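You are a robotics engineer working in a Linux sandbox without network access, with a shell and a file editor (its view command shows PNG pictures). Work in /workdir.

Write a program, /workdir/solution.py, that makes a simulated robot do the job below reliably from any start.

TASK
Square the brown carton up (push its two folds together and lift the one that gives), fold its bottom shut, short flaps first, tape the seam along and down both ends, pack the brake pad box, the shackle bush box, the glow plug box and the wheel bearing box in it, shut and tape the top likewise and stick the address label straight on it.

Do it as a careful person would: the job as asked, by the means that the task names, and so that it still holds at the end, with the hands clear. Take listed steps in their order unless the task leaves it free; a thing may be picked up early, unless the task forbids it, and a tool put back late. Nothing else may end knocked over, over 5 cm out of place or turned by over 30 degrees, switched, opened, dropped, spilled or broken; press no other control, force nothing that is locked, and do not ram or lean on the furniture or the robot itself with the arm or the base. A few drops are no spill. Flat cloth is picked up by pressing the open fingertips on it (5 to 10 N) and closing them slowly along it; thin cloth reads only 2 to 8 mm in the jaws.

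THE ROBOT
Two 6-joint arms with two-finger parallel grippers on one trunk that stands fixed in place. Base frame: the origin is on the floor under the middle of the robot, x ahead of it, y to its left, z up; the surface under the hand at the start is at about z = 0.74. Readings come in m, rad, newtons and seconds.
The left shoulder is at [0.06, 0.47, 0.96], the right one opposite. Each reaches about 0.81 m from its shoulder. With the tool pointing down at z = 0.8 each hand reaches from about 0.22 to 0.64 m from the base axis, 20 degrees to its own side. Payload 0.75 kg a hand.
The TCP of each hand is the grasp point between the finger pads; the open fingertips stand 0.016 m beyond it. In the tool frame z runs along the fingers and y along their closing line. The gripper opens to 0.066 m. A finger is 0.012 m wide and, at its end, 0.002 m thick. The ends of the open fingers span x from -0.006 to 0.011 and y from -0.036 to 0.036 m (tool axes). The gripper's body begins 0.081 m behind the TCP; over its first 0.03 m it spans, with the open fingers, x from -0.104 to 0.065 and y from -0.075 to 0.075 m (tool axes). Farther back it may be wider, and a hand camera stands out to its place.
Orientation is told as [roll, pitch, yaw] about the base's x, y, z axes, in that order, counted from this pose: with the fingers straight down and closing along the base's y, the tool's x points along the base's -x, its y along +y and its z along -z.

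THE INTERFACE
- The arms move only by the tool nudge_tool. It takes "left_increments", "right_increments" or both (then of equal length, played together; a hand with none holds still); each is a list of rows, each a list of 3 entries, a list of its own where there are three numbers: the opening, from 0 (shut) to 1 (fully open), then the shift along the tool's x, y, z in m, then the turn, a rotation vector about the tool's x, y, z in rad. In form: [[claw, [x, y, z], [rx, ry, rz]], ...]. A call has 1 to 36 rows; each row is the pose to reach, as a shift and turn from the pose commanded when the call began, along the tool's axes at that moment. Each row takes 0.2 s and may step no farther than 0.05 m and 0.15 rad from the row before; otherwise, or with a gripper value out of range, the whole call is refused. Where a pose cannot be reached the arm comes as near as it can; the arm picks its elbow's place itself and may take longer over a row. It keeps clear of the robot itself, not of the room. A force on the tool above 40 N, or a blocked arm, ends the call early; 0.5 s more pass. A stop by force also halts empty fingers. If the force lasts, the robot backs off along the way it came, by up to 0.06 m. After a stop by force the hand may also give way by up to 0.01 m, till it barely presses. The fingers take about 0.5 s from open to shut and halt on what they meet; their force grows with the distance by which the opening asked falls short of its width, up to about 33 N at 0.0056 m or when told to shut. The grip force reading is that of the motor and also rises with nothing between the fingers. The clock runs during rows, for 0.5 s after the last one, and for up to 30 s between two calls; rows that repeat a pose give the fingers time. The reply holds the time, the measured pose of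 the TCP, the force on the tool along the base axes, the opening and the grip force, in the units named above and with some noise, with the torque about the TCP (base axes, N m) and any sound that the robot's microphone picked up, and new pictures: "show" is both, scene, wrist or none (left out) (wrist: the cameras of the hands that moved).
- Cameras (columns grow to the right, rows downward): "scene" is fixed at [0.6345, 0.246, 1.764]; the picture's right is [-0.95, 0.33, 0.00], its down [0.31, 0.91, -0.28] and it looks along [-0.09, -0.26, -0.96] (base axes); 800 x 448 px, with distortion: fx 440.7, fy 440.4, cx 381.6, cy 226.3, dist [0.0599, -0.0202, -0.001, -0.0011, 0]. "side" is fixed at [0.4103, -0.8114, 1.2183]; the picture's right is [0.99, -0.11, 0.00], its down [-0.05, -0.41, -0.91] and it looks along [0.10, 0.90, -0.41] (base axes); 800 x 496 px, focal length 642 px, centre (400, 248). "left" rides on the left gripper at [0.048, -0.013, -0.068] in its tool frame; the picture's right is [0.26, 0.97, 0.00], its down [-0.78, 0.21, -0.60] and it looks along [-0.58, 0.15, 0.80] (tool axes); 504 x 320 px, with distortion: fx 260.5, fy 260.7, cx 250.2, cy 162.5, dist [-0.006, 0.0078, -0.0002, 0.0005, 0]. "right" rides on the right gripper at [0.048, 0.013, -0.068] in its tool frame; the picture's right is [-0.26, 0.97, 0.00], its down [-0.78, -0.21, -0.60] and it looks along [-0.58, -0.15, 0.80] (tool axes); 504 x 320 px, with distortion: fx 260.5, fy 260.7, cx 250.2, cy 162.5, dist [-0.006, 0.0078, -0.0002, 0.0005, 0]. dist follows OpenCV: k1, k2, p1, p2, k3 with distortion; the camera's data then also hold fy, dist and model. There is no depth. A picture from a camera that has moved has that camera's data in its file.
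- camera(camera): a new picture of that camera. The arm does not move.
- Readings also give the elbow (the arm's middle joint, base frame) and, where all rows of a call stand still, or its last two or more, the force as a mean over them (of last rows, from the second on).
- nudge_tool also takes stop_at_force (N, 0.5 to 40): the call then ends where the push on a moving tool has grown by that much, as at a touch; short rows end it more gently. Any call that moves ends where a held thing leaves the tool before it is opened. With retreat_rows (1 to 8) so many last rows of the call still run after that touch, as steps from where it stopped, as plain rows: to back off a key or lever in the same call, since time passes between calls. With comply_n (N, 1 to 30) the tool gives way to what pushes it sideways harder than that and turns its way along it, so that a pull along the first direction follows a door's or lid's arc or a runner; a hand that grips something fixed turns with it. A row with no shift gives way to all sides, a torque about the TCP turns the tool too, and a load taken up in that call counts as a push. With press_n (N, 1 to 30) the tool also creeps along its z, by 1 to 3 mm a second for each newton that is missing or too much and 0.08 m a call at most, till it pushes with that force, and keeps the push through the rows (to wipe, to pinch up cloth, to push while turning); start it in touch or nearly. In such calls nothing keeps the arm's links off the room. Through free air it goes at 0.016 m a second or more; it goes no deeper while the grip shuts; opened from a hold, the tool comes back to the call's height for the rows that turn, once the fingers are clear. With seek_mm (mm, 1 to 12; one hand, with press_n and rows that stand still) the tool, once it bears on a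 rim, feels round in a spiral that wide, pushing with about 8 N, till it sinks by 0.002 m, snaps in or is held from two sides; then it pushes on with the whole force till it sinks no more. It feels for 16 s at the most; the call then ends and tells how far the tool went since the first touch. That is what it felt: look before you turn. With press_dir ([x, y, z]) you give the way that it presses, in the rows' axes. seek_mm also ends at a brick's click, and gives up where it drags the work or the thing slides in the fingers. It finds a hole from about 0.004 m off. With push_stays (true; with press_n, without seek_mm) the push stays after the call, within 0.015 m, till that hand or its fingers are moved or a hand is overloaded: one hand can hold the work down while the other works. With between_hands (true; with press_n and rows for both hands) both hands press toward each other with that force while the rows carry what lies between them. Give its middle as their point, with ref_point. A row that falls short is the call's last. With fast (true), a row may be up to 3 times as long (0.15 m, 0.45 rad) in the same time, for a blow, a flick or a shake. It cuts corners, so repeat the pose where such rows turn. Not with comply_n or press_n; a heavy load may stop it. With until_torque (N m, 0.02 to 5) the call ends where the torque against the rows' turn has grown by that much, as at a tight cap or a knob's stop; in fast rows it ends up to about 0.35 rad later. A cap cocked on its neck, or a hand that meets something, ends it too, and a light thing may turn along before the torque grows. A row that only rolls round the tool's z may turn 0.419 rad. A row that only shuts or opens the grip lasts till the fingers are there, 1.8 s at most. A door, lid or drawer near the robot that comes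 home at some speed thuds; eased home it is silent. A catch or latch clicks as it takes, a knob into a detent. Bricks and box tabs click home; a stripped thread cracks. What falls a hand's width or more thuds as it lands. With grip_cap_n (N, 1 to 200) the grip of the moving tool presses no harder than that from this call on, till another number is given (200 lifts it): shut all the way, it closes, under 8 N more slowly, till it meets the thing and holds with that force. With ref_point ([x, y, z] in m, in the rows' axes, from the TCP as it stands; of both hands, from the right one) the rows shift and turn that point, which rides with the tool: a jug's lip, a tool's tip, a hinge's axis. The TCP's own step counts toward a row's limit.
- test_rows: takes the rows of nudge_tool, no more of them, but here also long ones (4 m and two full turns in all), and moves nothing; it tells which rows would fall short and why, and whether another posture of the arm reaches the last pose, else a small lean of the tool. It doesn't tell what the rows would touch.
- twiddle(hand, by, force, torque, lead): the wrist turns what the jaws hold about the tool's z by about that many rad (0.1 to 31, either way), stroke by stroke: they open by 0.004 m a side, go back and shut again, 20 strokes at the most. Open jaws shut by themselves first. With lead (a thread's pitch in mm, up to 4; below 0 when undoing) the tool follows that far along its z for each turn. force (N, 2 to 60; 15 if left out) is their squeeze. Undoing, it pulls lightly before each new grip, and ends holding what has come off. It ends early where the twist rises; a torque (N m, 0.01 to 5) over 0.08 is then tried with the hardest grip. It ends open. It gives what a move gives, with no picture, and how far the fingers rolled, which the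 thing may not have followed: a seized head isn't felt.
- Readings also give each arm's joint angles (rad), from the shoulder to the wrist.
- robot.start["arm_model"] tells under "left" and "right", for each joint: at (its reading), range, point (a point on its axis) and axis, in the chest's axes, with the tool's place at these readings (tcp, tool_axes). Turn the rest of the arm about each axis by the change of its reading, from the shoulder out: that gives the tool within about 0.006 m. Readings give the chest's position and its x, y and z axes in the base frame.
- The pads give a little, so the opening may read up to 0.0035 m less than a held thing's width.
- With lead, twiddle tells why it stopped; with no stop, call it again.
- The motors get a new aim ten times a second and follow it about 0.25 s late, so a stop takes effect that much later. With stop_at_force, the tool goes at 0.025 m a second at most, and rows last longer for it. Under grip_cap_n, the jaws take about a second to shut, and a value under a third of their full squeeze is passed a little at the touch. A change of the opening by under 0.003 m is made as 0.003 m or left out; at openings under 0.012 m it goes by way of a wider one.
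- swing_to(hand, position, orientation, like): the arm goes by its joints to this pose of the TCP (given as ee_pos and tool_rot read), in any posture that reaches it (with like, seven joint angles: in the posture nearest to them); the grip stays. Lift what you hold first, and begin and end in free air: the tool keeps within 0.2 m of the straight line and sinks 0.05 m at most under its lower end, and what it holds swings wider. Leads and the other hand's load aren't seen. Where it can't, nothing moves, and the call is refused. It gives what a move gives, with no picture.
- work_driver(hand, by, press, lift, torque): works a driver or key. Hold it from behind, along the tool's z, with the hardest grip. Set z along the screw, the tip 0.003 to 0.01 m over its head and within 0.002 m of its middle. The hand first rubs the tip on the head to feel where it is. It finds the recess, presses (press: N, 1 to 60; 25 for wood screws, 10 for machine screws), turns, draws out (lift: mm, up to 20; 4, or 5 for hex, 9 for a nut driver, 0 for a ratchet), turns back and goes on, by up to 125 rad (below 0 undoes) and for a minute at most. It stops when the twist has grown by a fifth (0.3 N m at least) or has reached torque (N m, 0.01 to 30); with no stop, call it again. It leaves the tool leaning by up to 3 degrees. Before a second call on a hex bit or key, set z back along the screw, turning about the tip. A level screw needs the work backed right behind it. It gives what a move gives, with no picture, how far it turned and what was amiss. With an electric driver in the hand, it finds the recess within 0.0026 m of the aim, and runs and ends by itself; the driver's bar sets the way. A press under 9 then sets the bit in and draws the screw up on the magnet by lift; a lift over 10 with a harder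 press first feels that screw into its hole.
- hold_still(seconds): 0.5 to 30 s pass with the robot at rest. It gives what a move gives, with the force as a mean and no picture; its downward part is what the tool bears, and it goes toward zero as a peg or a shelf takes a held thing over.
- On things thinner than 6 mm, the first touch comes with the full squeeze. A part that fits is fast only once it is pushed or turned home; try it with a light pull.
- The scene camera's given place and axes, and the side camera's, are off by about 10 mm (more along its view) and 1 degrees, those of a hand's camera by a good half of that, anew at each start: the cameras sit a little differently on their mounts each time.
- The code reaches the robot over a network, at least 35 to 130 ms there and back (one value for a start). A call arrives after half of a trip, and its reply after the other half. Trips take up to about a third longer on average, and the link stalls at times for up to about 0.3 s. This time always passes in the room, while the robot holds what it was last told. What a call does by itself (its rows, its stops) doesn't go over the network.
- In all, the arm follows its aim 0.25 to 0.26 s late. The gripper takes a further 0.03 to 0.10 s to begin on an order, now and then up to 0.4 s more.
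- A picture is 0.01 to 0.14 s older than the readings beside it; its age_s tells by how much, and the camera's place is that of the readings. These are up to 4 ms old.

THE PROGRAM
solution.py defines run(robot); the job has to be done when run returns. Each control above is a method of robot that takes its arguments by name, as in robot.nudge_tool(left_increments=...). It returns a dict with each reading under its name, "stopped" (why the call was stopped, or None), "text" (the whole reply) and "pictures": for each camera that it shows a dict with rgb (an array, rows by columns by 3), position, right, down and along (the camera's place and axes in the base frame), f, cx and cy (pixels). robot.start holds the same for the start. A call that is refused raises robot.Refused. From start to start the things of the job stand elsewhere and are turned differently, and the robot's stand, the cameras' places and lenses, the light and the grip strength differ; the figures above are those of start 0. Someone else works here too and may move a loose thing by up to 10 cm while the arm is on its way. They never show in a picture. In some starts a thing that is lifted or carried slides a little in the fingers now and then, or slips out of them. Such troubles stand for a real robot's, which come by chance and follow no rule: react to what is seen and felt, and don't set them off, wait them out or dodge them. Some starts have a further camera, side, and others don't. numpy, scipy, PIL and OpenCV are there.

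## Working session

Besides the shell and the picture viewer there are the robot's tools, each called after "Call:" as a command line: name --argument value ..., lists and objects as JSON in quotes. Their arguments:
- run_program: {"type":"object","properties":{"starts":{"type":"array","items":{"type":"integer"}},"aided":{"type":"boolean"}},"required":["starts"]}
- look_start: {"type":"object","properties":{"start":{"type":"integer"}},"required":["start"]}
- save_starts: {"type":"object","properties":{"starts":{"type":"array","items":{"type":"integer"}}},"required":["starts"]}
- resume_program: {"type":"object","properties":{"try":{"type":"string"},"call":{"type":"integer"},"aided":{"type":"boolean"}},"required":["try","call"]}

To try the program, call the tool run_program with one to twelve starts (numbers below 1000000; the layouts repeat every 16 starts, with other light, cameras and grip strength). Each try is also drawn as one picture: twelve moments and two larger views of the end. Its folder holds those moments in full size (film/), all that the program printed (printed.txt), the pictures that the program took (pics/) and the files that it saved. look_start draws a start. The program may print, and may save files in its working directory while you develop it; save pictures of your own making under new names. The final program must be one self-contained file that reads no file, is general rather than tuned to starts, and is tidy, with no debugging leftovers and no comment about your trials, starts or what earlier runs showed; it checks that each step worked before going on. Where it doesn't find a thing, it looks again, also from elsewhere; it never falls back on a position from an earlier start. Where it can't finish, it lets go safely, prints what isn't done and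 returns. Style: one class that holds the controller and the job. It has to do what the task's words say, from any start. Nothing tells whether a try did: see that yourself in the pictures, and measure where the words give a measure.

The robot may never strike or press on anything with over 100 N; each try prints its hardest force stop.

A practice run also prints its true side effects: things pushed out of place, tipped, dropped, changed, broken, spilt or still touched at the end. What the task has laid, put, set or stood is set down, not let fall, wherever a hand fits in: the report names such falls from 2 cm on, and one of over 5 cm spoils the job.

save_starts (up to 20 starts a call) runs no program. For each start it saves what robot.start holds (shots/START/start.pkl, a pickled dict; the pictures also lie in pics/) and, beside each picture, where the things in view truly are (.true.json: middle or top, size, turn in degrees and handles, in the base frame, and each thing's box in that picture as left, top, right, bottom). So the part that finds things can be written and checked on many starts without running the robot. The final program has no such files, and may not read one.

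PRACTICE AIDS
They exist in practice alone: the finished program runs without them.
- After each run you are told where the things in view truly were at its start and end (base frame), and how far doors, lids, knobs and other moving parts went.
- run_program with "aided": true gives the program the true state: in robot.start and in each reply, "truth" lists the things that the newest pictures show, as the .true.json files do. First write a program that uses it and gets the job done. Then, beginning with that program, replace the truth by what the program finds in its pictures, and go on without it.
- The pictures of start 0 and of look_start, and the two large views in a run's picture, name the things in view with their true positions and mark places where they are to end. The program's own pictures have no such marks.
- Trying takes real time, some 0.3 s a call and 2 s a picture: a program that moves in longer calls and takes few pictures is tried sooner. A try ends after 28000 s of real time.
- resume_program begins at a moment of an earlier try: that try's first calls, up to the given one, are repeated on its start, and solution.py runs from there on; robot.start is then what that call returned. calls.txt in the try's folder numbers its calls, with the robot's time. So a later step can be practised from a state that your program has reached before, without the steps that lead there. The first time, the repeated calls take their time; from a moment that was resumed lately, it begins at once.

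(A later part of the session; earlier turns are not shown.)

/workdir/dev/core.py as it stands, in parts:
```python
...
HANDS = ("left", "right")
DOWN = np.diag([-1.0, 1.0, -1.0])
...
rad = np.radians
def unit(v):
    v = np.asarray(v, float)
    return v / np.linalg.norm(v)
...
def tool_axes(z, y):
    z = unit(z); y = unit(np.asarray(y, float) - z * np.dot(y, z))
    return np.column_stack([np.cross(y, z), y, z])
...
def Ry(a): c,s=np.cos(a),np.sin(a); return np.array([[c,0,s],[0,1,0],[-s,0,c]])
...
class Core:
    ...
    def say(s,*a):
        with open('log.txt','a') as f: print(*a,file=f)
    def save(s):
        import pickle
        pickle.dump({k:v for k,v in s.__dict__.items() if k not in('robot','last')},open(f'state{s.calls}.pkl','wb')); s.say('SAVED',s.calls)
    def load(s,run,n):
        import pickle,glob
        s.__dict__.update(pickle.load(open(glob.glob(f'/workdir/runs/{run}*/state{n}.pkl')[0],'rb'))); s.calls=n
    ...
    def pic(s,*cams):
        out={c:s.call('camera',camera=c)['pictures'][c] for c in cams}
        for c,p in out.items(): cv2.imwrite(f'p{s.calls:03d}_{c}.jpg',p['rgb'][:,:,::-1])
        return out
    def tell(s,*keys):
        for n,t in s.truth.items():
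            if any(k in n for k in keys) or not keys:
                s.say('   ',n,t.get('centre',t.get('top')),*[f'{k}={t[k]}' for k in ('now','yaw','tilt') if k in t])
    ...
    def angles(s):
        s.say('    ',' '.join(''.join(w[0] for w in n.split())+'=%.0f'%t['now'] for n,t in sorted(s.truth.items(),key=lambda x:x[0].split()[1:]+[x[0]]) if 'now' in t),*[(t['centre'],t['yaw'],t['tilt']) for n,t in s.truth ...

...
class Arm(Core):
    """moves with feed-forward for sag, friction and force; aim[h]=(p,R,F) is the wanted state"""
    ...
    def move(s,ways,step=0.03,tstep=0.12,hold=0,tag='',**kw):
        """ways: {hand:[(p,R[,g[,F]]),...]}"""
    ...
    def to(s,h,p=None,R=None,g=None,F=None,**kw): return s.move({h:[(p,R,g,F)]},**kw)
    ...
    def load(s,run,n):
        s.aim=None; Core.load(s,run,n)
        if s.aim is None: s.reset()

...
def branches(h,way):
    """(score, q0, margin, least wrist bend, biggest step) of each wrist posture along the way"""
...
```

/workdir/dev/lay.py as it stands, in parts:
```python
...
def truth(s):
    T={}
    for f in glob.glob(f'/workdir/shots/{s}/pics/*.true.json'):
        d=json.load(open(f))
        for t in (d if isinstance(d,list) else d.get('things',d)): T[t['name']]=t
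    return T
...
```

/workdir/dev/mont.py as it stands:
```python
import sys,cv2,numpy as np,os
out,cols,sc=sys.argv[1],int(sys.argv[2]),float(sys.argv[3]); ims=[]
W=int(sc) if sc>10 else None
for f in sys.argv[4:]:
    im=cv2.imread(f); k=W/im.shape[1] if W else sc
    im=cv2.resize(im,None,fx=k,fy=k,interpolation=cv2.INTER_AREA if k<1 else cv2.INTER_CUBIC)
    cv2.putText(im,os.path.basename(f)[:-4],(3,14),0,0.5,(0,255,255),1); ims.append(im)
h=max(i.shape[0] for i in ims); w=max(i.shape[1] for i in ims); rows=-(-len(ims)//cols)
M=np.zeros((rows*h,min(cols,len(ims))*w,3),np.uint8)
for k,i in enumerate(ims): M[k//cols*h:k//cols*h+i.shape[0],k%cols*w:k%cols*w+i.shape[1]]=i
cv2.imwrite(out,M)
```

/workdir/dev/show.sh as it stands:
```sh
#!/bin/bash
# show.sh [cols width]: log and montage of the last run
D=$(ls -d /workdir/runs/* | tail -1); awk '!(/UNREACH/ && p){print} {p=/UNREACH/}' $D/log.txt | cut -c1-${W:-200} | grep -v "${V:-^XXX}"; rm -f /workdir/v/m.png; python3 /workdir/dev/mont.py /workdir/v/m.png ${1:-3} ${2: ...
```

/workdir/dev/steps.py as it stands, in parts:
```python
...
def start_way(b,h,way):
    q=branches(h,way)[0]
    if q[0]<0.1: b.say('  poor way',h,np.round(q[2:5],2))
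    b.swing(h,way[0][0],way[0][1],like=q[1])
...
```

Call:
resume_program --try "049_start12" --call 20 --aided true

```text
start 12: the program ran to its end; ended at 138 s after 12 calls; force stops 0; side effects: carton back bottom is still touched; picture: runs/058_start12/film.png
truly, at the start (base frame, m): brown carton middle [0.455, -0.025, 0.742], turned -90.0 degrees; brake pad box middle [0.33, 0.177, 0.759], turned -94.0 degrees; brown carton inside top [0.41, -0.025, 0.818], turned -90.0 degrees; shackle bush box middle [0.678, 0.224, 0.76], turned 68.0 degrees; glow plug box middle [0.415, 0.177, 0.752], turned -91.0 degrees; wheel bearing box middle [0.542, 0.268, 0.751], turned 94.0 degrees; address label middle [0.39, 0.317, 0.815], turned -90.0 degrees; brown carton front bottom flap middle [0.366, -0.025, 0.742], turned to 0.0 degrees (shut 90.0, open 0.0); brown carton left bottom flap middle [0.37, 0.01, 0.748], turned to 0.0 degrees (shut 90.0, open 0.0); brown carton back bottom flap middle [0.366, -0.175, 0.751], turned to 0.0 degrees (shut 90.0, open 0.0); brown carton left wall middle [0.455, 0.01, 0.748], turned to 2.0 degrees (shut 90.0, open 0.0); brown carton back wall middle [0.455, -0.175, 0.751], turned to 178.0 degrees (shut 90.0, open 0.0); brown carton right bottom flap middle [0.37, -0.21, 0.744], turned to -0.0 degrees (shut 90.0, open 0.0); brown carton right wall middle [0.455, -0.21, 0.744], turned to 2.0 degrees (shut 90.0, open 0.0); brown carton left top flap middle [0.54, 0.01, 0.748], turned to 0.0 degrees (shut 90.0, open 0.0); brown carton front top flap middle [0.544, -0.025, 0.742], turned to 0.0 degrees (shut 90.0, open 0.0)
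truly, at the end (base frame, m): brown carton middle [0.475, -0.043, 0.909], turned 176.0 degrees; brake pad box middle [0.33, 0.177, 0.759], turned -94.0 degrees; brown carton inside top [0.468, -0.128, 0.932], turned 176.0 degrees; shackle bush box middle [0.678, 0.224, 0.76], turned 68.0 degrees; glow plug box middle [0.415, 0.177, 0.752], turned -91.0 degrees; wheel bearing box middle [0.542, 0.268, 0.751], turned 94.0 degrees; address label middle [0.39, 0.317, 0.815], turned -90.0 degrees; brown carton back bottom flap middle [0.433, -0.21, 0.956], turned to -2.4 degrees (shut 90.0, open 0.0); brown carton back wall middle [0.433, -0.186, 0.871], turned to 101.3 degrees (shut 90.0, open 0.0); brown carton right bottom flap middle [0.342, -0.127, 0.974], turned to -0.0 degrees (shut 90.0, open 0.0); brown carton right wall middle [0.343, -0.105, 0.892], turned to 78.7 degrees (shut 90.0, open 0.0); brown carton front bottom flap middle [0.474, -0.066, 0.995], turned to 0.1 degrees (shut 90.0, open 0.0); brown carton left bottom flap middle [0.565, -0.145, 0.97], turned to 0.0 degrees (shut 90.0, open 0.0); brown carton left wall middle [0.565, -0.123, 0.888], turned to 78.7 degrees (shut 90.0, open 0.0); brown carton back top flap middle [0.434, -0.163, 0.785], turned to 0.1 degrees (shut 90.0, open 0.0); brown carton right top flap middle [0.343, -0.083, 0.81], turned to -0.0 degrees (shut 90.0, open 0.0)
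truly, parts that move: brown carton front bottom flap turns from 90 (shut) to 0 (open) degrees: 0 at the start, 0 to 0.1 on the way, 0.1 at the end; brown carton left bottom flap turns from 90 (shut) to 0 (open) degrees: 0 at the start, 0 to 0 on the way, 0 at the end; brown carton back bottom flap turns from 90 (shut) to 0 (open) degrees: 0 at the start, -11.6 to 0.1 on the way, -2.4 at the end; brown carton left wall turns from 90 (shut) to 0 (open) degrees: 2 at the start, 2 to 135 on the way, 78.7 at the end; brown carton back wall turns from 90 (shut) to 0 (open) degrees: 178 at the start, 45 to 178 on the way, 101.3 at the end; brown carton right bottom flap turns from 90 (shut) to 0 (open) degrees: -0 at the start, -0 to -0 on the way, -0 at the end; brown carton right wall turns from 90 (shut) to 0 (open) degrees: 2 at the start, 2 to 135 on the way, 78.7 at the end; brown carton left top flap turns from 90 (shut) to 0 (open) degrees: 0 at the start, 0 to 0 on the way, 0 at the end
```

```bash
cd /workdir; bash dev/show.sh 3 520
```

```text
[array([0.54, 1.03, 0.13]), array([-0.09,  1.03,  6.25])]
21 t124 swing q[1.41,0.28,2.02,-1.48,1.28,0.69] r:[0.312,-0.112,0.981] e[-1,0,0] F[1,5,-3] o0.000
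22 t126  r:[0.366,-0.112,0.893] e[1,0,0] F[-1,-4,2] o0.066
     bbf=0 fbf=0 lbf=0 rbf=-0 btf=0 ltf=0 rtf=-0 bw=100 lw=80 rw=80 ([0.472, -0.092, 0.742], -90.0, 0)
24 t128  r:[0.368,-0.111,0.913] e[2,1,6] F[-1,-1,1] o0.003
     bbf=-12 fbf=0 lbf=0 rbf=-0 btf=0 ltf=0 rtf=-0 bw=100 lw=80 rw=80 ([0.473, -0.09, 0.743], -92.0, 1)
26 t131  r:[0.43,-0.114,1.025] e[0,-2,-2] F[-5,-7,-4] o0.002
     bbf=-2 fbf=0 lbf=0 rbf=-0 btf=0 rtf=-0 bw=102 lw=78 rw=78 ([0.37, -0.038, 0.859], -111.0, 61)
28 t134  r:[0.459,-0.168,1.01] e[1,-1,-3] F[9,7,1] o0.002
     bbf=-2 fbf=0 lbf=0 rbf=-0 btf=0 rtf=-0 bw=101 lw=79 rw=79 ([0.413, -0.014, 0.912], -148.0, 91)
30 t137  r:[0.42,-0.214,0.966] e[0,-3,-6] F[0,0,-2] o0.002
     bbf=-2 fbf=0 lbf=0 rbf=-0 btf=0 rtf=-0 bw=101 lw=79 rw=79 ([0.475, -0.043, 0.909], 176.0, 105)
    brown carton [0.475, -0.043, 0.909] yaw=176.0 tilt=105
    back wall [0.433, -0.186, 0.871] now=101.3
    right wall [0.343, -0.105, 0.892] now=78.7
    left wall [0.565, -0.123, 0.888] now=78.7
SAVED 32
```

View /workdir/v/m.png

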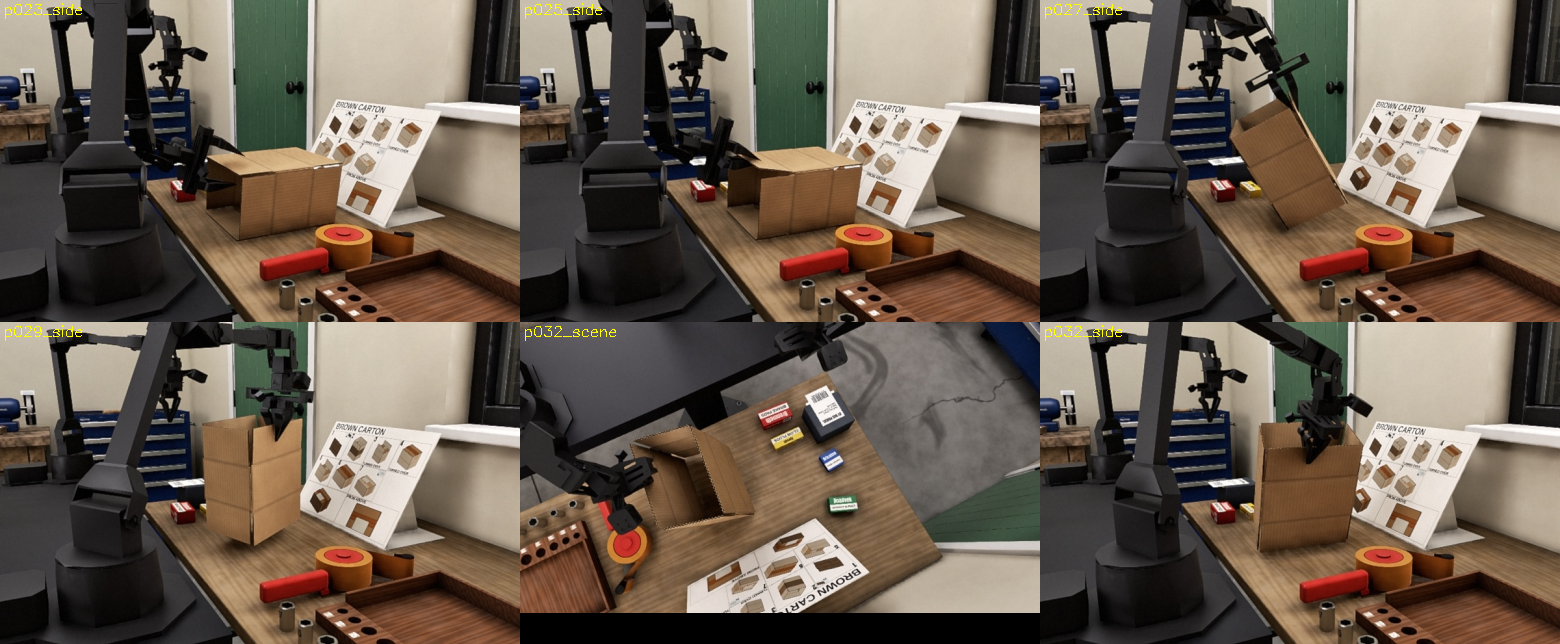

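```bash
cd /workdir; cat >> dev/steps.py <<'EOF'
def pinch(H,out,ang,r=0.058,g=0,x=-X,F=None,lean=0):
    """tool on a flap with hinge point H; ang>0 folds inward; r is the TCP's distance from the hinge"""
    d=Z*np.cos(rad(ang))-out*np.sin(rad(ang)); z=-d; x=unit(x-z*(x@z)); R=np.column_stack([x,np.cross(z,x),z])@Ry(rad(lean))
    return (H+r*d,R,g,F)
EOF
cat > solution.py <<'EOF'
import sys; sys.path.insert(0,'/workdir/dev')
from steps import *
def run(robot):
    b=Arm(robot); b.load('058',32); h='right'
    def look(*c): b.pic(*(c or ('side',))); b.angles(); b.tell('back wall')
    HR=np.array([0.42,-0.196,0.916]); HL=HR+[0,0.151,0]
    b.move({h:[pinch(HR,-Y,0)]},hold=2); look(); b.save()
    b.move({h:[pinch(HR,-Y,-20)]},hold=2); look()
    b.move({h:[pinch(HR,-Y,0)]},hold=2); look()
    xl=b.truth['brown carton']['centre']; HL=np.array([xl[0]-0.03,xl[1],0.916])
    p,R,_,_=pinch(HL,Y,-25); 
    b.move({'left':[(p+0.09*Z+0.03*Y,R,1),(p+0.04*Z-0.01*Y,R,1),(p-0.012*Y,R,1)]}); look()
    b.move({'left':[(p,R,0)],h:[pinch(HR,-Y,-25)]},hold=3); look()
    b.move({'left':[pinch(HL+0.03*X*0,Y,a) for a in (-45,-70)],h:[pinch(HR,-Y,a) for a in (-45,-70)]},hold=3); look()
    b.move({'left':[pinch(HL+0.03*X*0,Y,a) for a in (-50,-35)],h:[pinch(HR,-Y,a) for a in (-50,-35)]},hold=1)
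    b.move({k:[(None,None,1)] for k in HANDS},hold=3); look(); b.save()
EOF
```

```text
(no output)
```

Call:
resume_program --try "058_start12" --call 32 --aided true

```text
start 12: the program ran to its end; ended at 155 s after 15 calls; force stops 0; side effects: none; picture: runs/059_start12/film.png
truly, at the start (base frame, m): brown carton middle [0.455, -0.025, 0.742], turned -90.0 degrees; brake pad box middle [0.33, 0.177, 0.759], turned -94.0 degrees; brown carton inside top [0.41, -0.025, 0.818], turned -90.0 degrees; shackle bush box middle [0.678, 0.224, 0.76], turned 68.0 degrees; glow plug box middle [0.415, 0.177, 0.752], turned -91.0 degrees; wheel bearing box middle [0.542, 0.268, 0.751], turned 94.0 degrees; address label middle [0.39, 0.317, 0.815], turned -90.0 degrees; brown carton front bottom flap middle [0.366, -0.025, 0.742], turned to 0.0 degrees (shut 90.0, open 0.0); brown carton left bottom flap middle [0.37, 0.01, 0.748], turned to 0.0 degrees (shut 90.0, open 0.0); brown carton back bottom flap middle [0.366, -0.175, 0.751], turned to 0.0 degrees (shut 90.0, open 0.0); brown carton left wall middle [0.455, 0.01, 0.748], turned to 2.0 degrees (shut 90.0, open 0.0); brown carton back wall middle [0.455, -0.175, 0.751], turned to 178.0 degrees (shut 90.0, open 0.0); brown carton right bottom flap middle [0.37, -0.21, 0.744], turned to -0.0 degrees (shut 90.0, open 0.0); brown carton right wall middle [0.455, -0.21, 0.744], turned to 2.0 degrees (shut 90.0, open 0.0); brown carton left top flap middle [0.54, 0.01, 0.748], turned to 0.0 degrees (shut 90.0, open 0.0); brown carton front top flap middle [0.544, -0.025, 0.742], turned to 0.0 degrees (shut 90.0, open 0.0)
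truly, at the end (base frame, m): brown carton middle [0.473, -0.053, 0.866], turned 175.0 degrees; brake pad box middle [0.33, 0.177, 0.759], turned -94.0 degrees; brown carton inside top [0.466, -0.129, 0.911], turned 175.0 degrees; shackle bush box middle [0.678, 0.224, 0.76], turned 68.0 degrees; glow plug box middle [0.415, 0.177, 0.752], turned -91.0 degrees; wheel bearing box middle [0.542, 0.268, 0.751], turned 94.0 degrees; address label middle [0.39, 0.317, 0.815], turned -90.0 degrees; brown carton back bottom flap middle [0.431, -0.221, 0.949], turned to -32.6 degrees (shut 90.0, open 0.0); brown carton front bottom flap middle [0.474, -0.031, 0.949], turned to -34.6 degrees (shut 90.0, open 0.0); brown carton back wall middle [0.432, -0.201, 0.866], turned to 100.9 degrees (shut 90.0, open 0.0); brown carton right bottom flap middle [0.341, -0.117, 0.951], turned to -0.0 degrees (shut 90.0, open 0.0); brown carton left bottom flap middle [0.564, -0.136, 0.951], turned to 0.0 degrees (shut 90.0, open 0.0); brown carton right wall middle [0.341, -0.117, 0.866], turned to 79.1 degrees (shut 90.0, open 0.0); brown carton back top flap middle [0.432, -0.2, 0.778], turned to 0.6 degrees (shut 90.0, open 0.0); brown carton left wall middle [0.564, -0.136, 0.866], turned to 79.1 degrees (shut 90.0, open 0.0); brown carton front top flap middle [0.473, -0.052, 0.778], turned to -0.7 degrees (shut 90.0, open 0.0)
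truly, parts that move: brown carton front bottom flap turns from 90 (shut) to 0 (open) degrees: 0 at the start, -70 to 0.1 on the way, -34.6 at the end; brown carton left bottom flap turns from 90 (shut) to 0 (open) degrees: 0 at the start, 0 to 0 on the way, 0 at the end; brown carton back bottom flap turns from 90 (shut) to 0 (open) degrees: 0 at the start, -66.1 to 0.1 on the way, -32.6 at the end; brown carton left wall turns from 90 (shut) to 0 (open) degrees: 2 at the start, 2 to 83 on the way, 79.1 at the end; brown carton back wall turns from 90 (shut) to 0 (open) degrees: 178 at the start, 97 to 178 on the way, 100.9 at the end; brown carton right bottom flap turns from 90 (shut) to 0 (open) degrees: -0 at the start, -0 to -0 on the way, -0 at the end; brown carton right wall turns from 90 (shut) to 0 (open) degrees: 2 at the start, 2 to 83 on the way, 79.1 at the end; brown carton left top flap turns from 90 (shut) to 0 (open) degrees: 0 at the start, 0 to 0 on the way, 0 at the end
```

```bash
cd /workdir; bash dev/show.sh 4 400
```

```text
33 t139  r:[0.421,-0.198,0.973] e[1,-2,-1] F[-5,-4,-3] o0.002
     bbf=-2 fbf=0 lbf=0 rbf=-0 btf=0 rtf=-0 bw=101 lw=79 rw=79 ([0.47, -0.048, 0.871], 176.0, 90)
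    back wall [0.432, -0.196, 0.871] now=101.3
SAVED 34
35 t141  r:[0.42,-0.216,0.969] e[1,-1,-2] F[6,3,0] o0.002
     bbf=-4 fbf=0 lbf=0 rbf=-0 btf=0 rtf=-0 bw=101 lw=79 rw=79 ([0.478, -0.042, 0.924], 175.0, 109)
    back wall [0.436, -0.182, 0.876] now=101.2
37 t143  r:[0.421,-0.197,0.973] e[1,-1,-1] F[-6,-5,-2] o0.002
     bbf=-4 fbf=0 lbf=0 rbf=-0 btf=0 rtf=-0 bw=101 lw=79 rw=79 ([0.469, -0.048, 0.867], 176.0, 89)
    back wall [0.431, -0.196, 0.87] now=101.1
   UNREACHABLE left [ 0.439 -0.02   1.025]
39 t146  l:[0.439,-0.023,1.009] e[0,12,40] F[0,0,2] o0.066 left hand out of reach, approached as far as the arm can: row 12 (row 12: the arm is stretched; short by 0.011
     bbf=-4 fbf=0 lbf=0 rbf=-0 btf=0 rtf=-0 bw=101 lw=79 rw=79 ([0.47, -0.047, 0.867], 176.0, 89)
    back wall [0.432, -0.196, 0.87] now=101.0
41 t148  l:[0.433,-0.023,0.994] e[-6,0,26] F[3,-2,10] o0.004 r:[0.418,-0.223,0.961] e[-2,-3,-8] F[6,4,-4] o0.003
     bbf=-22 fbf=-15 lbf=0 rbf=-0 btf=-0 ftf=-7 bw=99 lw=81 rw=81 ([0.463, -0.053, 0.866], 178.0, 90)
    back wall [0.434, -0.204, 0.867] now=98.8
43 t151  l:[0.448,0.018,0.945] e[9,11,9] F[0,5,7] o0.003 r:[0.42,-0.254,0.932] e[0,-4,-4] F[0,-3,2] o0.003
     bbf=-66 fbf=-70 lbf=0 rbf=-0 btf=0 ftf=-5 bw=97 lw=83 rw=83 ([0.476, -0.063, 0.866], 176.0, 90)
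    back wall [0.446, -0.214, 0.867] now=97.0
45 t153  l:[0.448,-0.004,0.98] e[9,10,17] F[-5,9,7] o0.003 r:[0.423,-0.237,0.96] e[3,-8,-3] F[0,-5,-6] o0.003
46 t155  l:[0.435,-0.013,0.966] e[-4,1,3] F[2,-2,2] o0.066 r:[0.422,-0.229,0.965] e[2,0,1] F[2,0,-2] o0.066
     bbf=-33 fbf=-35 lbf=0 rbf=-0 btf=1 ftf=-1 bw=101 lw=79 rw=79 ([0.473, -0.053, 0.866], 175.0, 90)
    back wall [0.432, -0.201, 0.866] now=100.9
SAVED 47
```

View /workdir/v/m.png

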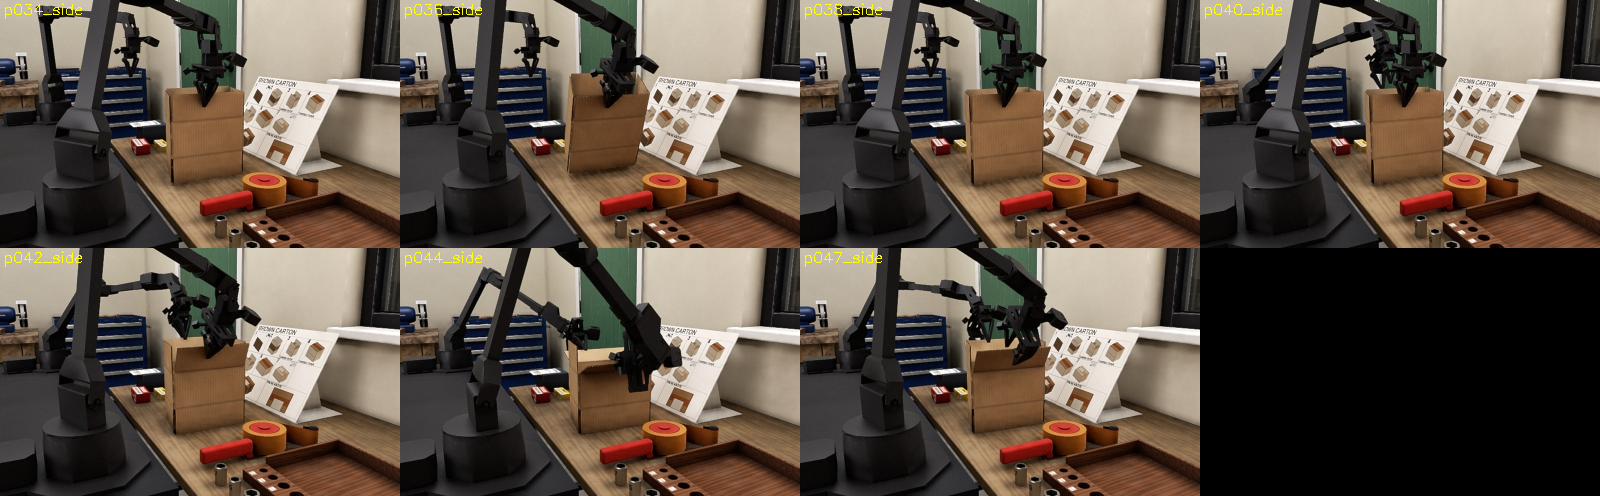

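```bash
cd /workdir; cat >> dev/steps.py <<'EOF'
TC=np.array([0.00475,0,0.016])
def push(H,out,ang,R,r=0.055,gap=0,F=0,g=0):
    d=Z*np.cos(rad(ang))-out*np.sin(rad(ang)); n=out*np.cos(rad(ang))+Z*np.sin(rad(ang))
    return (H+r*d+n*(0.002+gap+0.00475*abs(n@R[:,0])+0.002*abs(n@R[:,1]))-R@TC,R,g,-F*n)
def back(w,d,g=None): return (w[0]-d*w[1][:,2],w[1],w[2] if g is None else g)
EOF
cat > solution.py <<'EOF'
import sys; sys.path.insert(0,'/workdir/dev')
from steps import *
def run(robot):
    b=Arm(robot); b.load('059',34); h='right'
    def look(*c): b.pic(*(c or ('side',))); b.angles(); b.tell('back wall')
    HR=np.array([0.375,-0.205,0.914])
    b.move({h:[pinch(HR+0.005*Z,-Y,0),pinch(HR,-Y,0)]},hold=1); look()
    xl=b.truth['brown carton']['centre']; HL=np.array([xl[0]-0.05,xl[1],0.916])
    w=pinch(HL,Y,-25,g=1); w=(w[0]-0.012*Y,*w[1:])
    b.move({'left':[back(w,0.06),w]})
    b.move({'left':[pinch(HL,Y,-25)],h:[pinch(HR,-Y,-25)]},hold=3)
    HL2=np.array([0.35,-0.055,0.916]); HR2=np.array([0.39,-0.207,0.916])
    b.move({'left':[pinch(HL2,Y,a) for a in (-45,-70,-50,-35)],h:[pinch(HR2,-Y,a) for a in (-45,-70,-50,-35)]},hold=1); look()
    b.to(h,g=0.6,hold=2); b.move({h:[back(b.aim[h][:2]+(0.6,),0.06)]}); look(); b.save()
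    xl=b.truth['brown carton']['centre']; c=np.array([xl[0],xl[1]-0.076,0.912])
    R=Ry(rad(-10))@DOWN; H=c-0.111*X
    b.move({h:[(push(H,-X,0,R,0.10,0.04)[0],R,0),push(H,-X,0,R,0.055,0.04)]})
    for angs in ((0,20,40),(60,80),(95,110),(125,140)):
        b.move({h:[push(H,-X,a,Ry(rad(np.interp(a,[0,90,140],[-10,0,10])))@DOWN,np.interp(a,[0,90,140],[0.055,0.05,0.045]),F=2) for a in angs]},step=0.012,hold=1); look()
        if b.last['stopped']: break
    b.to(h,b.aim[h][0]+0.1*Z); look(); b.save()
EOF
```

```text
(no output)
```

Call:
resume_program --try "059_start12" --call 34 --aided true

```text
start 12: the program ran to its end; ended at 163 s after 20 calls; force stops 0; side effects: carton right bottom is still touched; carton front bottom is still touched; picture: runs/060_start12/film.png
truly, at the start (base frame, m): brown carton middle [0.455, -0.025, 0.742], turned -90.0 degrees; brake pad box middle [0.33, 0.177, 0.759], turned -94.0 degrees; brown carton inside top [0.41, -0.025, 0.818], turned -90.0 degrees; shackle bush box middle [0.678, 0.224, 0.76], turned 68.0 degrees; glow plug box middle [0.415, 0.177, 0.752], turned -91.0 degrees; wheel bearing box middle [0.542, 0.268, 0.751], turned 94.0 degrees; address label middle [0.39, 0.317, 0.815], turned -90.0 degrees; brown carton front bottom flap middle [0.366, -0.025, 0.742], turned to 0.0 degrees (shut 90.0, open 0.0); brown carton left bottom flap middle [0.37, 0.01, 0.748], turned to 0.0 degrees (shut 90.0, open 0.0); brown carton back bottom flap middle [0.366, -0.175, 0.751], turned to 0.0 degrees (shut 90.0, open 0.0); brown carton left wall middle [0.455, 0.01, 0.748], turned to 2.0 degrees (shut 90.0, open 0.0); brown carton back wall middle [0.455, -0.175, 0.751], turned to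 178.0 degrees (shut 90.0, open 0.0); brown carton right bottom flap middle [0.37, -0.21, 0.744], turned to -0.0 degrees (shut 90.0, open 0.0); brown carton right wall middle [0.455, -0.21, 0.744], turned to 2.0 degrees (shut 90.0, open 0.0); brown carton left top flap middle [0.54, 0.01, 0.748], turned to 0.0 degrees (shut 90.0, open 0.0); brown carton front top flap middle [0.544, -0.025, 0.742], turned to 0.0 degrees (shut 90.0, open 0.0)
truly, at the end (base frame, m): brown carton middle [0.401, -0.053, 0.868], turned -179.0 degrees; brake pad box middle [0.33, 0.177, 0.759], turned -94.0 degrees; brown carton inside top [0.403, -0.128, 0.915], turned -179.0 degrees; shackle bush box middle [0.678, 0.224, 0.76], turned 68.0 degrees; glow plug box middle [0.415, 0.177, 0.752], turned -91.0 degrees; wheel bearing box middle [0.542, 0.268, 0.751], turned 94.0 degrees; address label middle [0.39, 0.317, 0.815], turned -90.0 degrees; brown carton right bottom flap middle [0.318, -0.125, 0.956], turned to 7.2 degrees (shut 90.0, open 0.0); brown carton front bottom flap middle [0.401, -0.029, 0.95], turned to -32.7 degrees (shut 90.0, open 0.0); brown carton right wall middle [0.312, -0.13, 0.871], turned to 106.6 degrees (shut 90.0, open 0.0); brown carton back bottom flap middle [0.449, -0.216, 0.957], turned to -30.7 degrees (shut 90.0, open 0.0); brown carton front top flap middle [0.4, -0.056, 0.779], turned to -0.8 degrees (shut 90.0, open 0.0); brown carton back wall middle [0.447, -0.199, 0.873], turned to 73.4 degrees (shut 90.0, open 0.0); brown carton left bottom flap middle [0.537, -0.12, 0.954], turned to 0.0 degrees (shut 90.0, open 0.0); brown carton right top flap middle [0.311, -0.133, 0.786], turned to -0.0 degrees (shut 90.0, open 0.0); brown carton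 left wall middle [0.536, -0.123, 0.869], turned to 106.6 degrees (shut 90.0, open 0.0)
truly, parts that move: brown carton front bottom flap turns from 90 (shut) to 0 (open) degrees: 0 at the start, -33.7 to 0.1 on the way, -32.7 at the end; brown carton left bottom flap turns from 90 (shut) to 0 (open) degrees: 0 at the start, 0 to 0 on the way, 0 at the end; brown carton back bottom flap turns from 90 (shut) to 0 (open) degrees: 0 at the start, -39.8 to 0 on the way, -30.7 at the end; brown carton left wall turns from 90 (shut) to 0 (open) degrees: 2 at the start, 2 to 117.9 on the way, 106.6 at the end; brown carton back wall turns from 90 (shut) to 0 (open) degrees: 178 at the start, 45 to 178 on the way, 73.4 at the end; brown carton right bottom flap turns from 90 (shut) to 0 (open) degrees: -0 at the start, -0 to 19.3 on the way, 7.2 at the end; brown carton right wall turns from 90 (shut) to 0 (open) degrees: 2 at the start, 2 to 135 on the way, 106.6 at the end; brown carton left top flap turns from 90 (shut) to 0 (open) degrees: 0 at the start, 0 to 0 on the way, 0 at the end
```

```bash
cd /workdir; bash dev/show.sh 4 400
```

```text
35 t141  r:[0.375,-0.204,0.969] e[0,1,-3] F[5,4,5] o0.002
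     bbf=-2 fbf=0 lbf=0 rbf=-0 btf=0 rtf=-0 bw=101 lw=79 rw=79 ([0.423, -0.053, 0.867], 176.0, 90)
    back wall [0.384, -0.202, 0.867] now=101.3
37 t144  l:[0.374,-0.038,0.962] e[1,2,-6] F[-5,6,0] o0.066
38 t146  l:[0.37,-0.03,0.965] e[-3,-1,-4] F[6,-10,1] o0.003 r:[0.373,-0.227,0.964] e[-2,2,-2] F[4,4,-1] o0.003
39 t149  l:[0.348,-0.022,0.962] e[-2,0,-2] F[-3,6,0] o0.002 r:[0.389,-0.24,0.963] e[-1,0,-1] F[1,-1,-3] o0.003
     bbf=-40 fbf=-34 lbf=0 rbf=-0 btf=0 ftf=0 bw=84 lw=96 rw=96 ([0.391, -0.058, 0.871], 178.0, 88)
    back wall [0.403, -0.211, 0.876] now=83.6
41 t151  r:[0.39,-0.24,0.966] e[0,0,3] F[-1,0,-4] o0.039
42 t152  r:[0.388,-0.274,1.011] e[-2,0,-1] F[0,0,-3] o0.039
     bbf=-31 fbf=-34 lbf=0 rbf=-0 ftf=0 rtf=-0 bw=88 lw=92 rw=92 ([0.391, -0.058, 0.871], 179.0, 88)
    back wall [0.395, -0.212, 0.877] now=87.5
SAVED 43
44 t154  r:[0.236,-0.136,0.982] e[0,-2,-2] F[1,0,2] o0.000
45 t157  r:[0.314,-0.134,0.971] e[1,0,-1] F[-4,-4,0] o0.000
     bbf=-31 fbf=-34 lbf=0 rbf=8 ftf=1 rtf=-0 bw=62 lw=118 rw=118 ([0.392, -0.058, 0.871], 179.0, 88)
    back wall [0.46, -0.195, 0.873] now=62.1
47 t158  r:[0.333,-0.13,0.938] e[-1,4,-2] F[-6,-4,1] o0.000
     bbf=-31 fbf=-33 lbf=0 rbf=11 btf=0 ftf=0 rtf=-0 bw=45 rw=135 ([0.395, -0.057, 0.871], 179.0, 87)
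    back wall [0.5, -0.168, 0.871] now=45.2
49 t160  r:[0.331,-0.13,0.917] e[-1,4,3] F[-6,-5,6] o0.000
     bbf=-31 fbf=-33 lbf=0 rbf=15 btf=0 ftf=1 rtf=-0 bw=45 rw=135 ([0.397, -0.054, 0.87], 179.0, 88)
    back wall [0.503, -0.165, 0.87] now=45.0
51 t161  r:[0.324,-0.127,0.909] e[4,7,14] F[-2,-1,17] o0.000
     bbf=-31 fbf=-33 lbf=0 rbf=19 btf=-0 ftf=1 rtf=-0 bw=46 rw=134 ([0.4, -0.051, 0.866], 179.0, 90)
    back wall [0.502, -0.165, 0.866] now=46.0
53 t163  r:[0.32,-0.135,0.996] e[0,-1,0] F[0,0,-2] o0.000
     bbf=-31 fbf=-33 lbf=0 rbf=7 ftf=-1 rtf=-0 bw=73 lw=107 rw=107 ([0.401, -0.053, 0.868], -179.0, 88)
    back wall [0.447, -0.199, 0.873] now=73.4
SAVED 54
```

View /workdir/v/m.png

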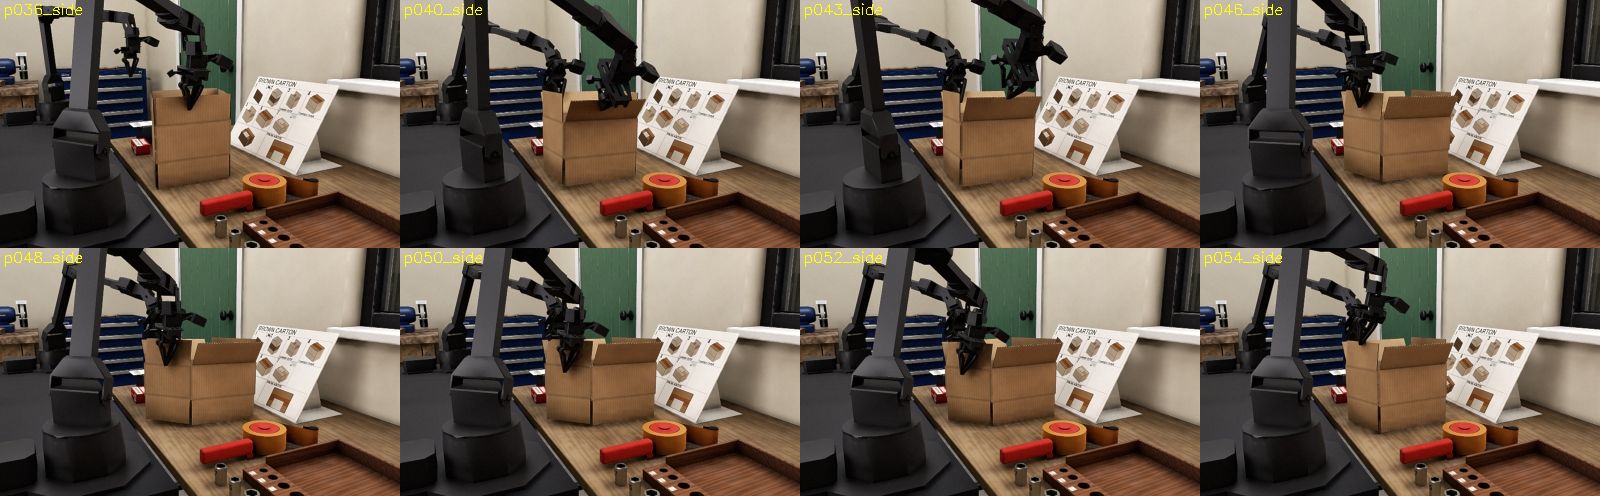

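```bash
cd /workdir; cat >> dev/steps.py <<'EOF'
def leaning(side,fore,y=X):
    """tool whose body leans `side` degrees to +y and `fore` degrees to +x"""
    return tool_axes(-unit([np.tan(rad(fore)),np.tan(rad(side)),1]),y)
EOF
cat > solution.py <<'EOF'
import sys; sys.path.insert(0,'/workdir/dev')
from steps import *
def run(robot):
    b=Arm(robot); b.load('060',43); h='right'
    def look(*c): b.pic(*(c or ('side',))); b.angles(); b.tell('back wall')
    b.to('left',g=0.5,hold=2); b.move({'left':[back(b.aim['left'][:2]+(0.5,),0.06)]}); look()
    c=(np.array(b.truth['brown carton']['centre'])+b.truth['back wall']['centre'])/2; c[2]=0.912; b.say(c)
    RL=leaning(28,-20,X); RR=leaning(-28,0,-X); b.say(RL[:,0],RR[:,0])
    def at(a,r=0.055,gap=0,F=1): return {'left':[push(c-0.111*X,-X,a,RL,r,gap,F)],'right':[push(c+0.111*X,X,a,RR,r,gap+0.006*(a<15),F)]}
    def cat(*ws): return {h:[w[h][0] for w in ws] for h in HANDS}
    W=cat(at(0,0.10,0.025,0),at(0,0.055,0.025,0),at(0),at(50),at(100))
    for h in HANDS: b.say([np.round(x[2:5],2) for x in branches(h,W[h])]); b.grip[h]=0; b.to(h,b.aim[h][0]+0.02*Z,g=0); start_way(b,h,W[h])
    b.move(at(0,0.055,0.025,0)); look(); b.save()
    for angs in ((0,20,40),(60,80),(90,100),(110,)):
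        b.move(cat(*[at(a) for a in angs]),step=0.012,hold=1); look()
        if b.last['stopped']: break
    b.save()
    b.move(cat(at(80),at(60),at(50,0.055,0.03,0)),step=0.02); look(); b.save()
EOF
```

```text
(no output)
```

Call:
resume_program --try "060_start12" --call 43 --aided true

```text
start 12: the program ran to its end; ended at 172 s after 19 calls; force stops 0; side effects: none; picture: runs/061_start12/film.png
truly, at the start (base frame, m): brown carton middle [0.455, -0.025, 0.742], turned -90.0 degrees; brake pad box middle [0.33, 0.177, 0.759], turned -94.0 degrees; brown carton inside top [0.41, -0.025, 0.818], turned -90.0 degrees; shackle bush box middle [0.678, 0.224, 0.76], turned 68.0 degrees; glow plug box middle [0.415, 0.177, 0.752], turned -91.0 degrees; wheel bearing box middle [0.542, 0.268, 0.751], turned 94.0 degrees; address label middle [0.39, 0.317, 0.815], turned -90.0 degrees; brown carton front bottom flap middle [0.366, -0.025, 0.742], turned to 0.0 degrees (shut 90.0, open 0.0); brown carton left bottom flap middle [0.37, 0.01, 0.748], turned to 0.0 degrees (shut 90.0, open 0.0); brown carton back bottom flap middle [0.366, -0.175, 0.751], turned to 0.0 degrees (shut 90.0, open 0.0); brown carton left wall middle [0.455, 0.01, 0.748], turned to 2.0 degrees (shut 90.0, open 0.0); brown carton back wall middle [0.455, -0.175, 0.751], turned to 178.0 degrees (shut 90.0, open 0.0); brown carton right bottom flap middle [0.37, -0.21, 0.744], turned to -0.0 degrees (shut 90.0, open 0.0); brown carton right wall middle [0.455, -0.21, 0.744], turned to 2.0 degrees (shut 90.0, open 0.0); brown carton left top flap middle [0.54, 0.01, 0.748], turned to 0.0 degrees (shut 90.0, open 0.0); brown carton front top flap middle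 [0.544, -0.025, 0.742], turned to 0.0 degrees (shut 90.0, open 0.0)
truly, at the end (base frame, m): brown carton middle [0.401, -0.062, 0.866], turned 178.0 degrees; brake pad box middle [0.33, 0.177, 0.759], turned -94.0 degrees; shackle bush box middle [0.678, 0.224, 0.76], turned 68.0 degrees; glow plug box middle [0.415, 0.177, 0.752], turned -91.0 degrees; wheel bearing box middle [0.542, 0.268, 0.751], turned 94.0 degrees; address label middle [0.39, 0.317, 0.815], turned -90.0 degrees; brown carton left bottom flap middle [0.478, -0.141, 0.937], turned to 51.8 degrees (shut 90.0, open 0.0); brown carton right bottom flap middle [0.315, -0.136, 0.936], turned to 53.9 degrees (shut 90.0, open 0.0); brown carton right wall middle [0.285, -0.134, 0.866], turned to 88.8 degrees (shut 90.0, open 0.0); brown carton left wall middle [0.508, -0.142, 0.866], turned to 88.8 degrees (shut 90.0, open 0.0); brown carton front bottom flap middle [0.401, -0.043, 0.951], turned to -29.1 degrees (shut 90.0, open 0.0); brown carton back bottom flap middle [0.392, -0.235, 0.95], turned to -30.8 degrees (shut 90.0, open 0.0); brown carton back wall middle [0.392, -0.215, 0.866], turned to 91.2 degrees (shut 90.0, open 0.0); brown carton right top flap middle [0.285, -0.134, 0.782], turned to -0.0 degrees (shut 90.0, open 0.0); brown carton left top flap middle [0.508, -0.142, 0.782], turned to 0.0 degrees (shut 90.0, open 0.0); brown carton front top flap middle [0.401, -0.063, 0.778], turned to 2.1 degrees (shut 90.0, open 0.0)
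truly, parts that move: brown carton front bottom flap turns from 90 (shut) to 0 (open) degrees: 0 at the start, -33.7 to 0.1 on the way, -29.1 at the end; brown carton left bottom flap turns from 90 (shut) to 0 (open) degrees: 0 at the start, 0 to 102.1 on the way, 51.8 at the end; brown carton back bottom flap turns from 90 (shut) to 0 (open) degrees: 0 at the start, -39.8 to 0 on the way, -30.8 at the end; brown carton left wall turns from 90 (shut) to 0 (open) degrees: 2 at the start, 2 to 96.4 on the way, 88.8 at the end; brown carton back wall turns from 90 (shut) to 0 (open) degrees: 178 at the start, 83.6 to 178 on the way, 91.2 at the end; brown carton right bottom flap turns from 90 (shut) to 0 (open) degrees: -0 at the start, -0 to 106 on the way, 53.9 at the end; brown carton right wall turns from 90 (shut) to 0 (open) degrees: 2 at the start, 2 to 96.4 on the way, 88.8 at the end; brown carton left top flap turns from 90 (shut) to 0 (open) degrees: 0 at the start, 0 to 0 on the way, 0 at the end
```

```bash
cd /workdir; bash dev/show.sh 4 400
```

```text
44 t154  l:[0.349,-0.023,0.963] e[-1,-1,-1] F[2,-2,1] o0.033
45 t156  l:[0.348,0.009,1.011] e[-2,-3,-2] F[4,-5,0] o0.033
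     bbf=-31 fbf=-29 lbf=0 rbf=-0 btf=0 ftf=0 bw=88 lw=92 rw=92 ([0.391, -0.06, 0.866], 179.0, 90)
    back wall [0.393, -0.214, 0.866] now=88.1
[ 0.392 -0.137  0.912]
[-1.38777878e-17  8.82947593e-01 -4.69471563e-01] [ 0.         -0.88294759 -0.46947156]
[array([0.42, 0.9 , 0.06]), array([0.  , 0.9 , 0.06])]
47 t157  l:[0.349,0.012,1.033] e[-1,-1,0] F[-1,0,-2] o0.000
48 t159 swing q[1.34,0.67,0.78,-0.21,1.16,-0.13] l:[0.243,-0.135,1.026] e[-4,-1,-2] F[-3,10,-4] o0.000
[array([0.53, 0.98, 0.11]), array([0.31, 0.98, 0.11])]
49 t160  r:[0.39,-0.276,1.032] e[0,-1,-1] F[0,1,-4] o0.000
50 t162 swing q[0.46,0.69,0.71,0.43,1.52,-1.08] r:[0.538,-0.14,1.027] e[0,0,-1] F[-10,-5,-3] o0.000
51 t163  l:[0.243,-0.135,0.979] e[-4,-1,-4] F[2,-12,1] o0.000 r:[0.537,-0.14,0.983] e[-1,0,0] F[12,5,2] o0.000
     bbf=-31 fbf=-29 lbf=0 rbf=-0 ltf=0 rtf=-0 bw=88 lw=92 rw=92 ([0.391, -0.06, 0.866], 179.0, 90)
    back wall [0.393, -0.214, 0.866] now=88.1
SAVED 52
53 t166  l:[0.29,-0.143,0.976] e[-18,-9,3] F[-6,3,2] o0.000 r:[0.478,-0.145,0.975] e[7,-4,2] F[12,4,2] o0.000
     bbf=-31 fbf=-29 lbf=29 rbf=14 ltf=0 rtf=-0 bw=92 lw=88 rw=88 ([0.399, -0.068, 0.866], 179.0, 90)
    back wall [0.39, -0.221, 0.866] now=92.1
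55 t167  l:[0.316,-0.144,0.948] e[-14,-10,6] F[-2,-2,7] o0.000 r:[0.453,-0.141,0.948] e[3,0,5] F[7,4,2] o0.000
     bbf=-31 fbf=-29 lbf=68 rbf=64 ltf=0 rtf=-0 bw=92 lw=88 rw=88 ([0.399, -0.065, 0.866], 178.0, 90)
    back wall [0.39, -0.219, 0.866] now=92.0
57 t169  l:[0.321,-0.142,0.929] e[-10,-8,6] F[-1,-2,5] o0.000 r:[0.448,-0.139,0.925] e[0,2,2] F[1,0,5] o0.000
     bbf=-31 fbf=-29 lbf=92 rbf=92 ltf=0 rtf=-0 bw=92 lw=88 rw=88 ([0.399, -0.064, 0.866], 178.0, 90)
    back wall [0.391, -0.217, 0.866] now=91.7
59 t170  l:[0.322,-0.141,0.919] e[-8,-7,5] F[0,-1,7] o0.000 r:[0.45,-0.138,0.916] e[0,2,1] F[0,-1,5] o0.000
     bbf=-31 fbf=-29 lbf=102 rbf=106 ltf=0 rtf=-0 bw=91 lw=89 rw=89 ([0.399, -0.063, 0.866], 178.0, 90)
    back wall [0.392, -0.217, 0.866] now=91.4
SAVED 60
61 t172  l:[0.294,-0.135,0.991] e[-2,-1,1] F[3,-6,-1] o0.000 r:[0.485,-0.139,0.99] e[2,1,0] F[-6,-4,-1] o0.000
     bbf=-31 fbf=-29 lbf=52 rbf=54 ltf=0 rtf=-0 bw=91 lw=89 rw=89 ([0.401, -0.062, 0.866], 178.0, 90)
    back wall [0.392, -0.215, 0.866] now=91.2
SAVED 62
```

View /workdir/v/m.png

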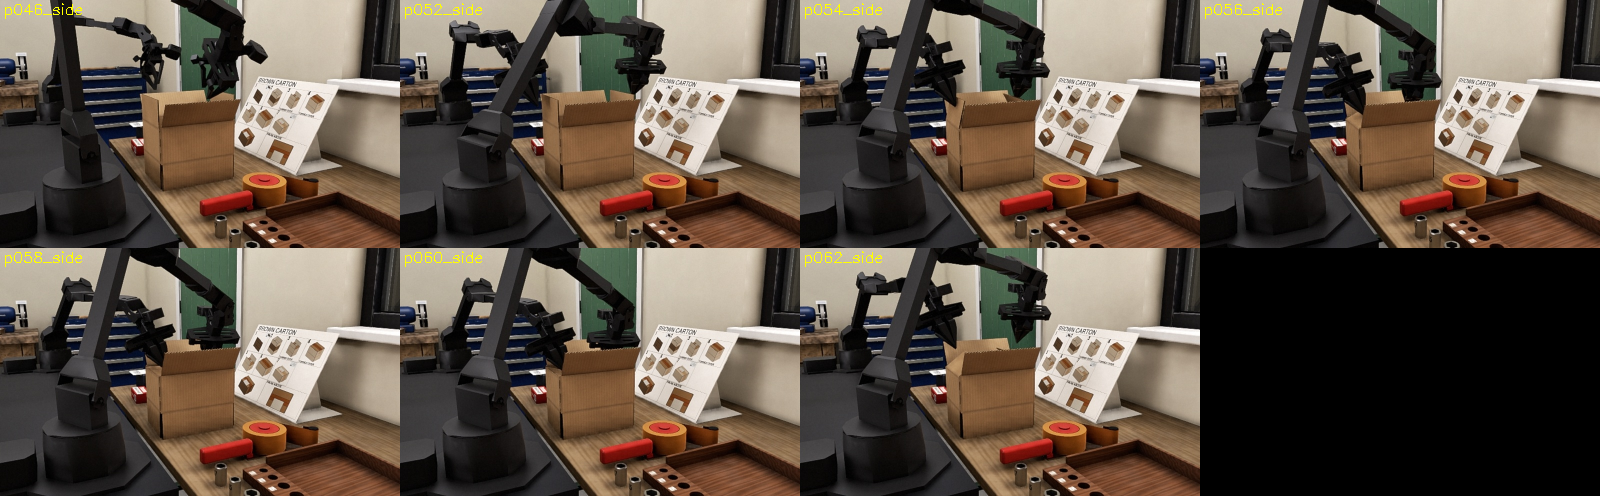

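```bash
cd /workdir; cat > solution.py <<'EOF'
import sys; sys.path.insert(0,'/workdir/dev')
from steps import *
def run(robot):
    b=Arm(robot); b.load('061',62)
    def look(*c): b.pic(*(c or ('side',))); b.angles()
    c=np.array([0.396,-0.1385,0.9165])
    RL=leaning(47,0,-X); RR=leaning(-47,0,X); b.say(RL[:,0],RR[:,0])
    def at(a,r=0.055,gap=0,F=4): return {'left':[push(c+0.0765*Y,Y,a,RL,r,gap,F,1)],'right':[push(c-0.0765*Y,-Y,a,RR,r,gap,F,1)]}
    def cat(*ws): return {h:[w[h][0] for w in ws] for h in HANDS}
    b.move({h:[(b.aim[h][0]+0.04*Z+(0.12*Y if h=='left' else -0.12*Y-0.05*X),None,1)] for h in HANDS})
    W=cat(at(-30,0.11,0.025,0),at(-30,0.055,0.025,0),at(0),at(50),at(90))
    for h in HANDS: b.say([np.round(x[2:5],2) for x in branches(h,W[h])]); start_way(b,h,W[h])
    b.move(at(-30,0.055,0.025,0)); look(); b.save()
    for angs in ((-30,-15,0),(10,20),(30,40),(55,70),(80,90)):
        b.move(cat(*[at(a) for a in angs]),step=0.012,hold=1); look()
        if b.last['stopped']: break
    look('scene','left','right'); b.save()
EOF
```

```text
(no output)
```

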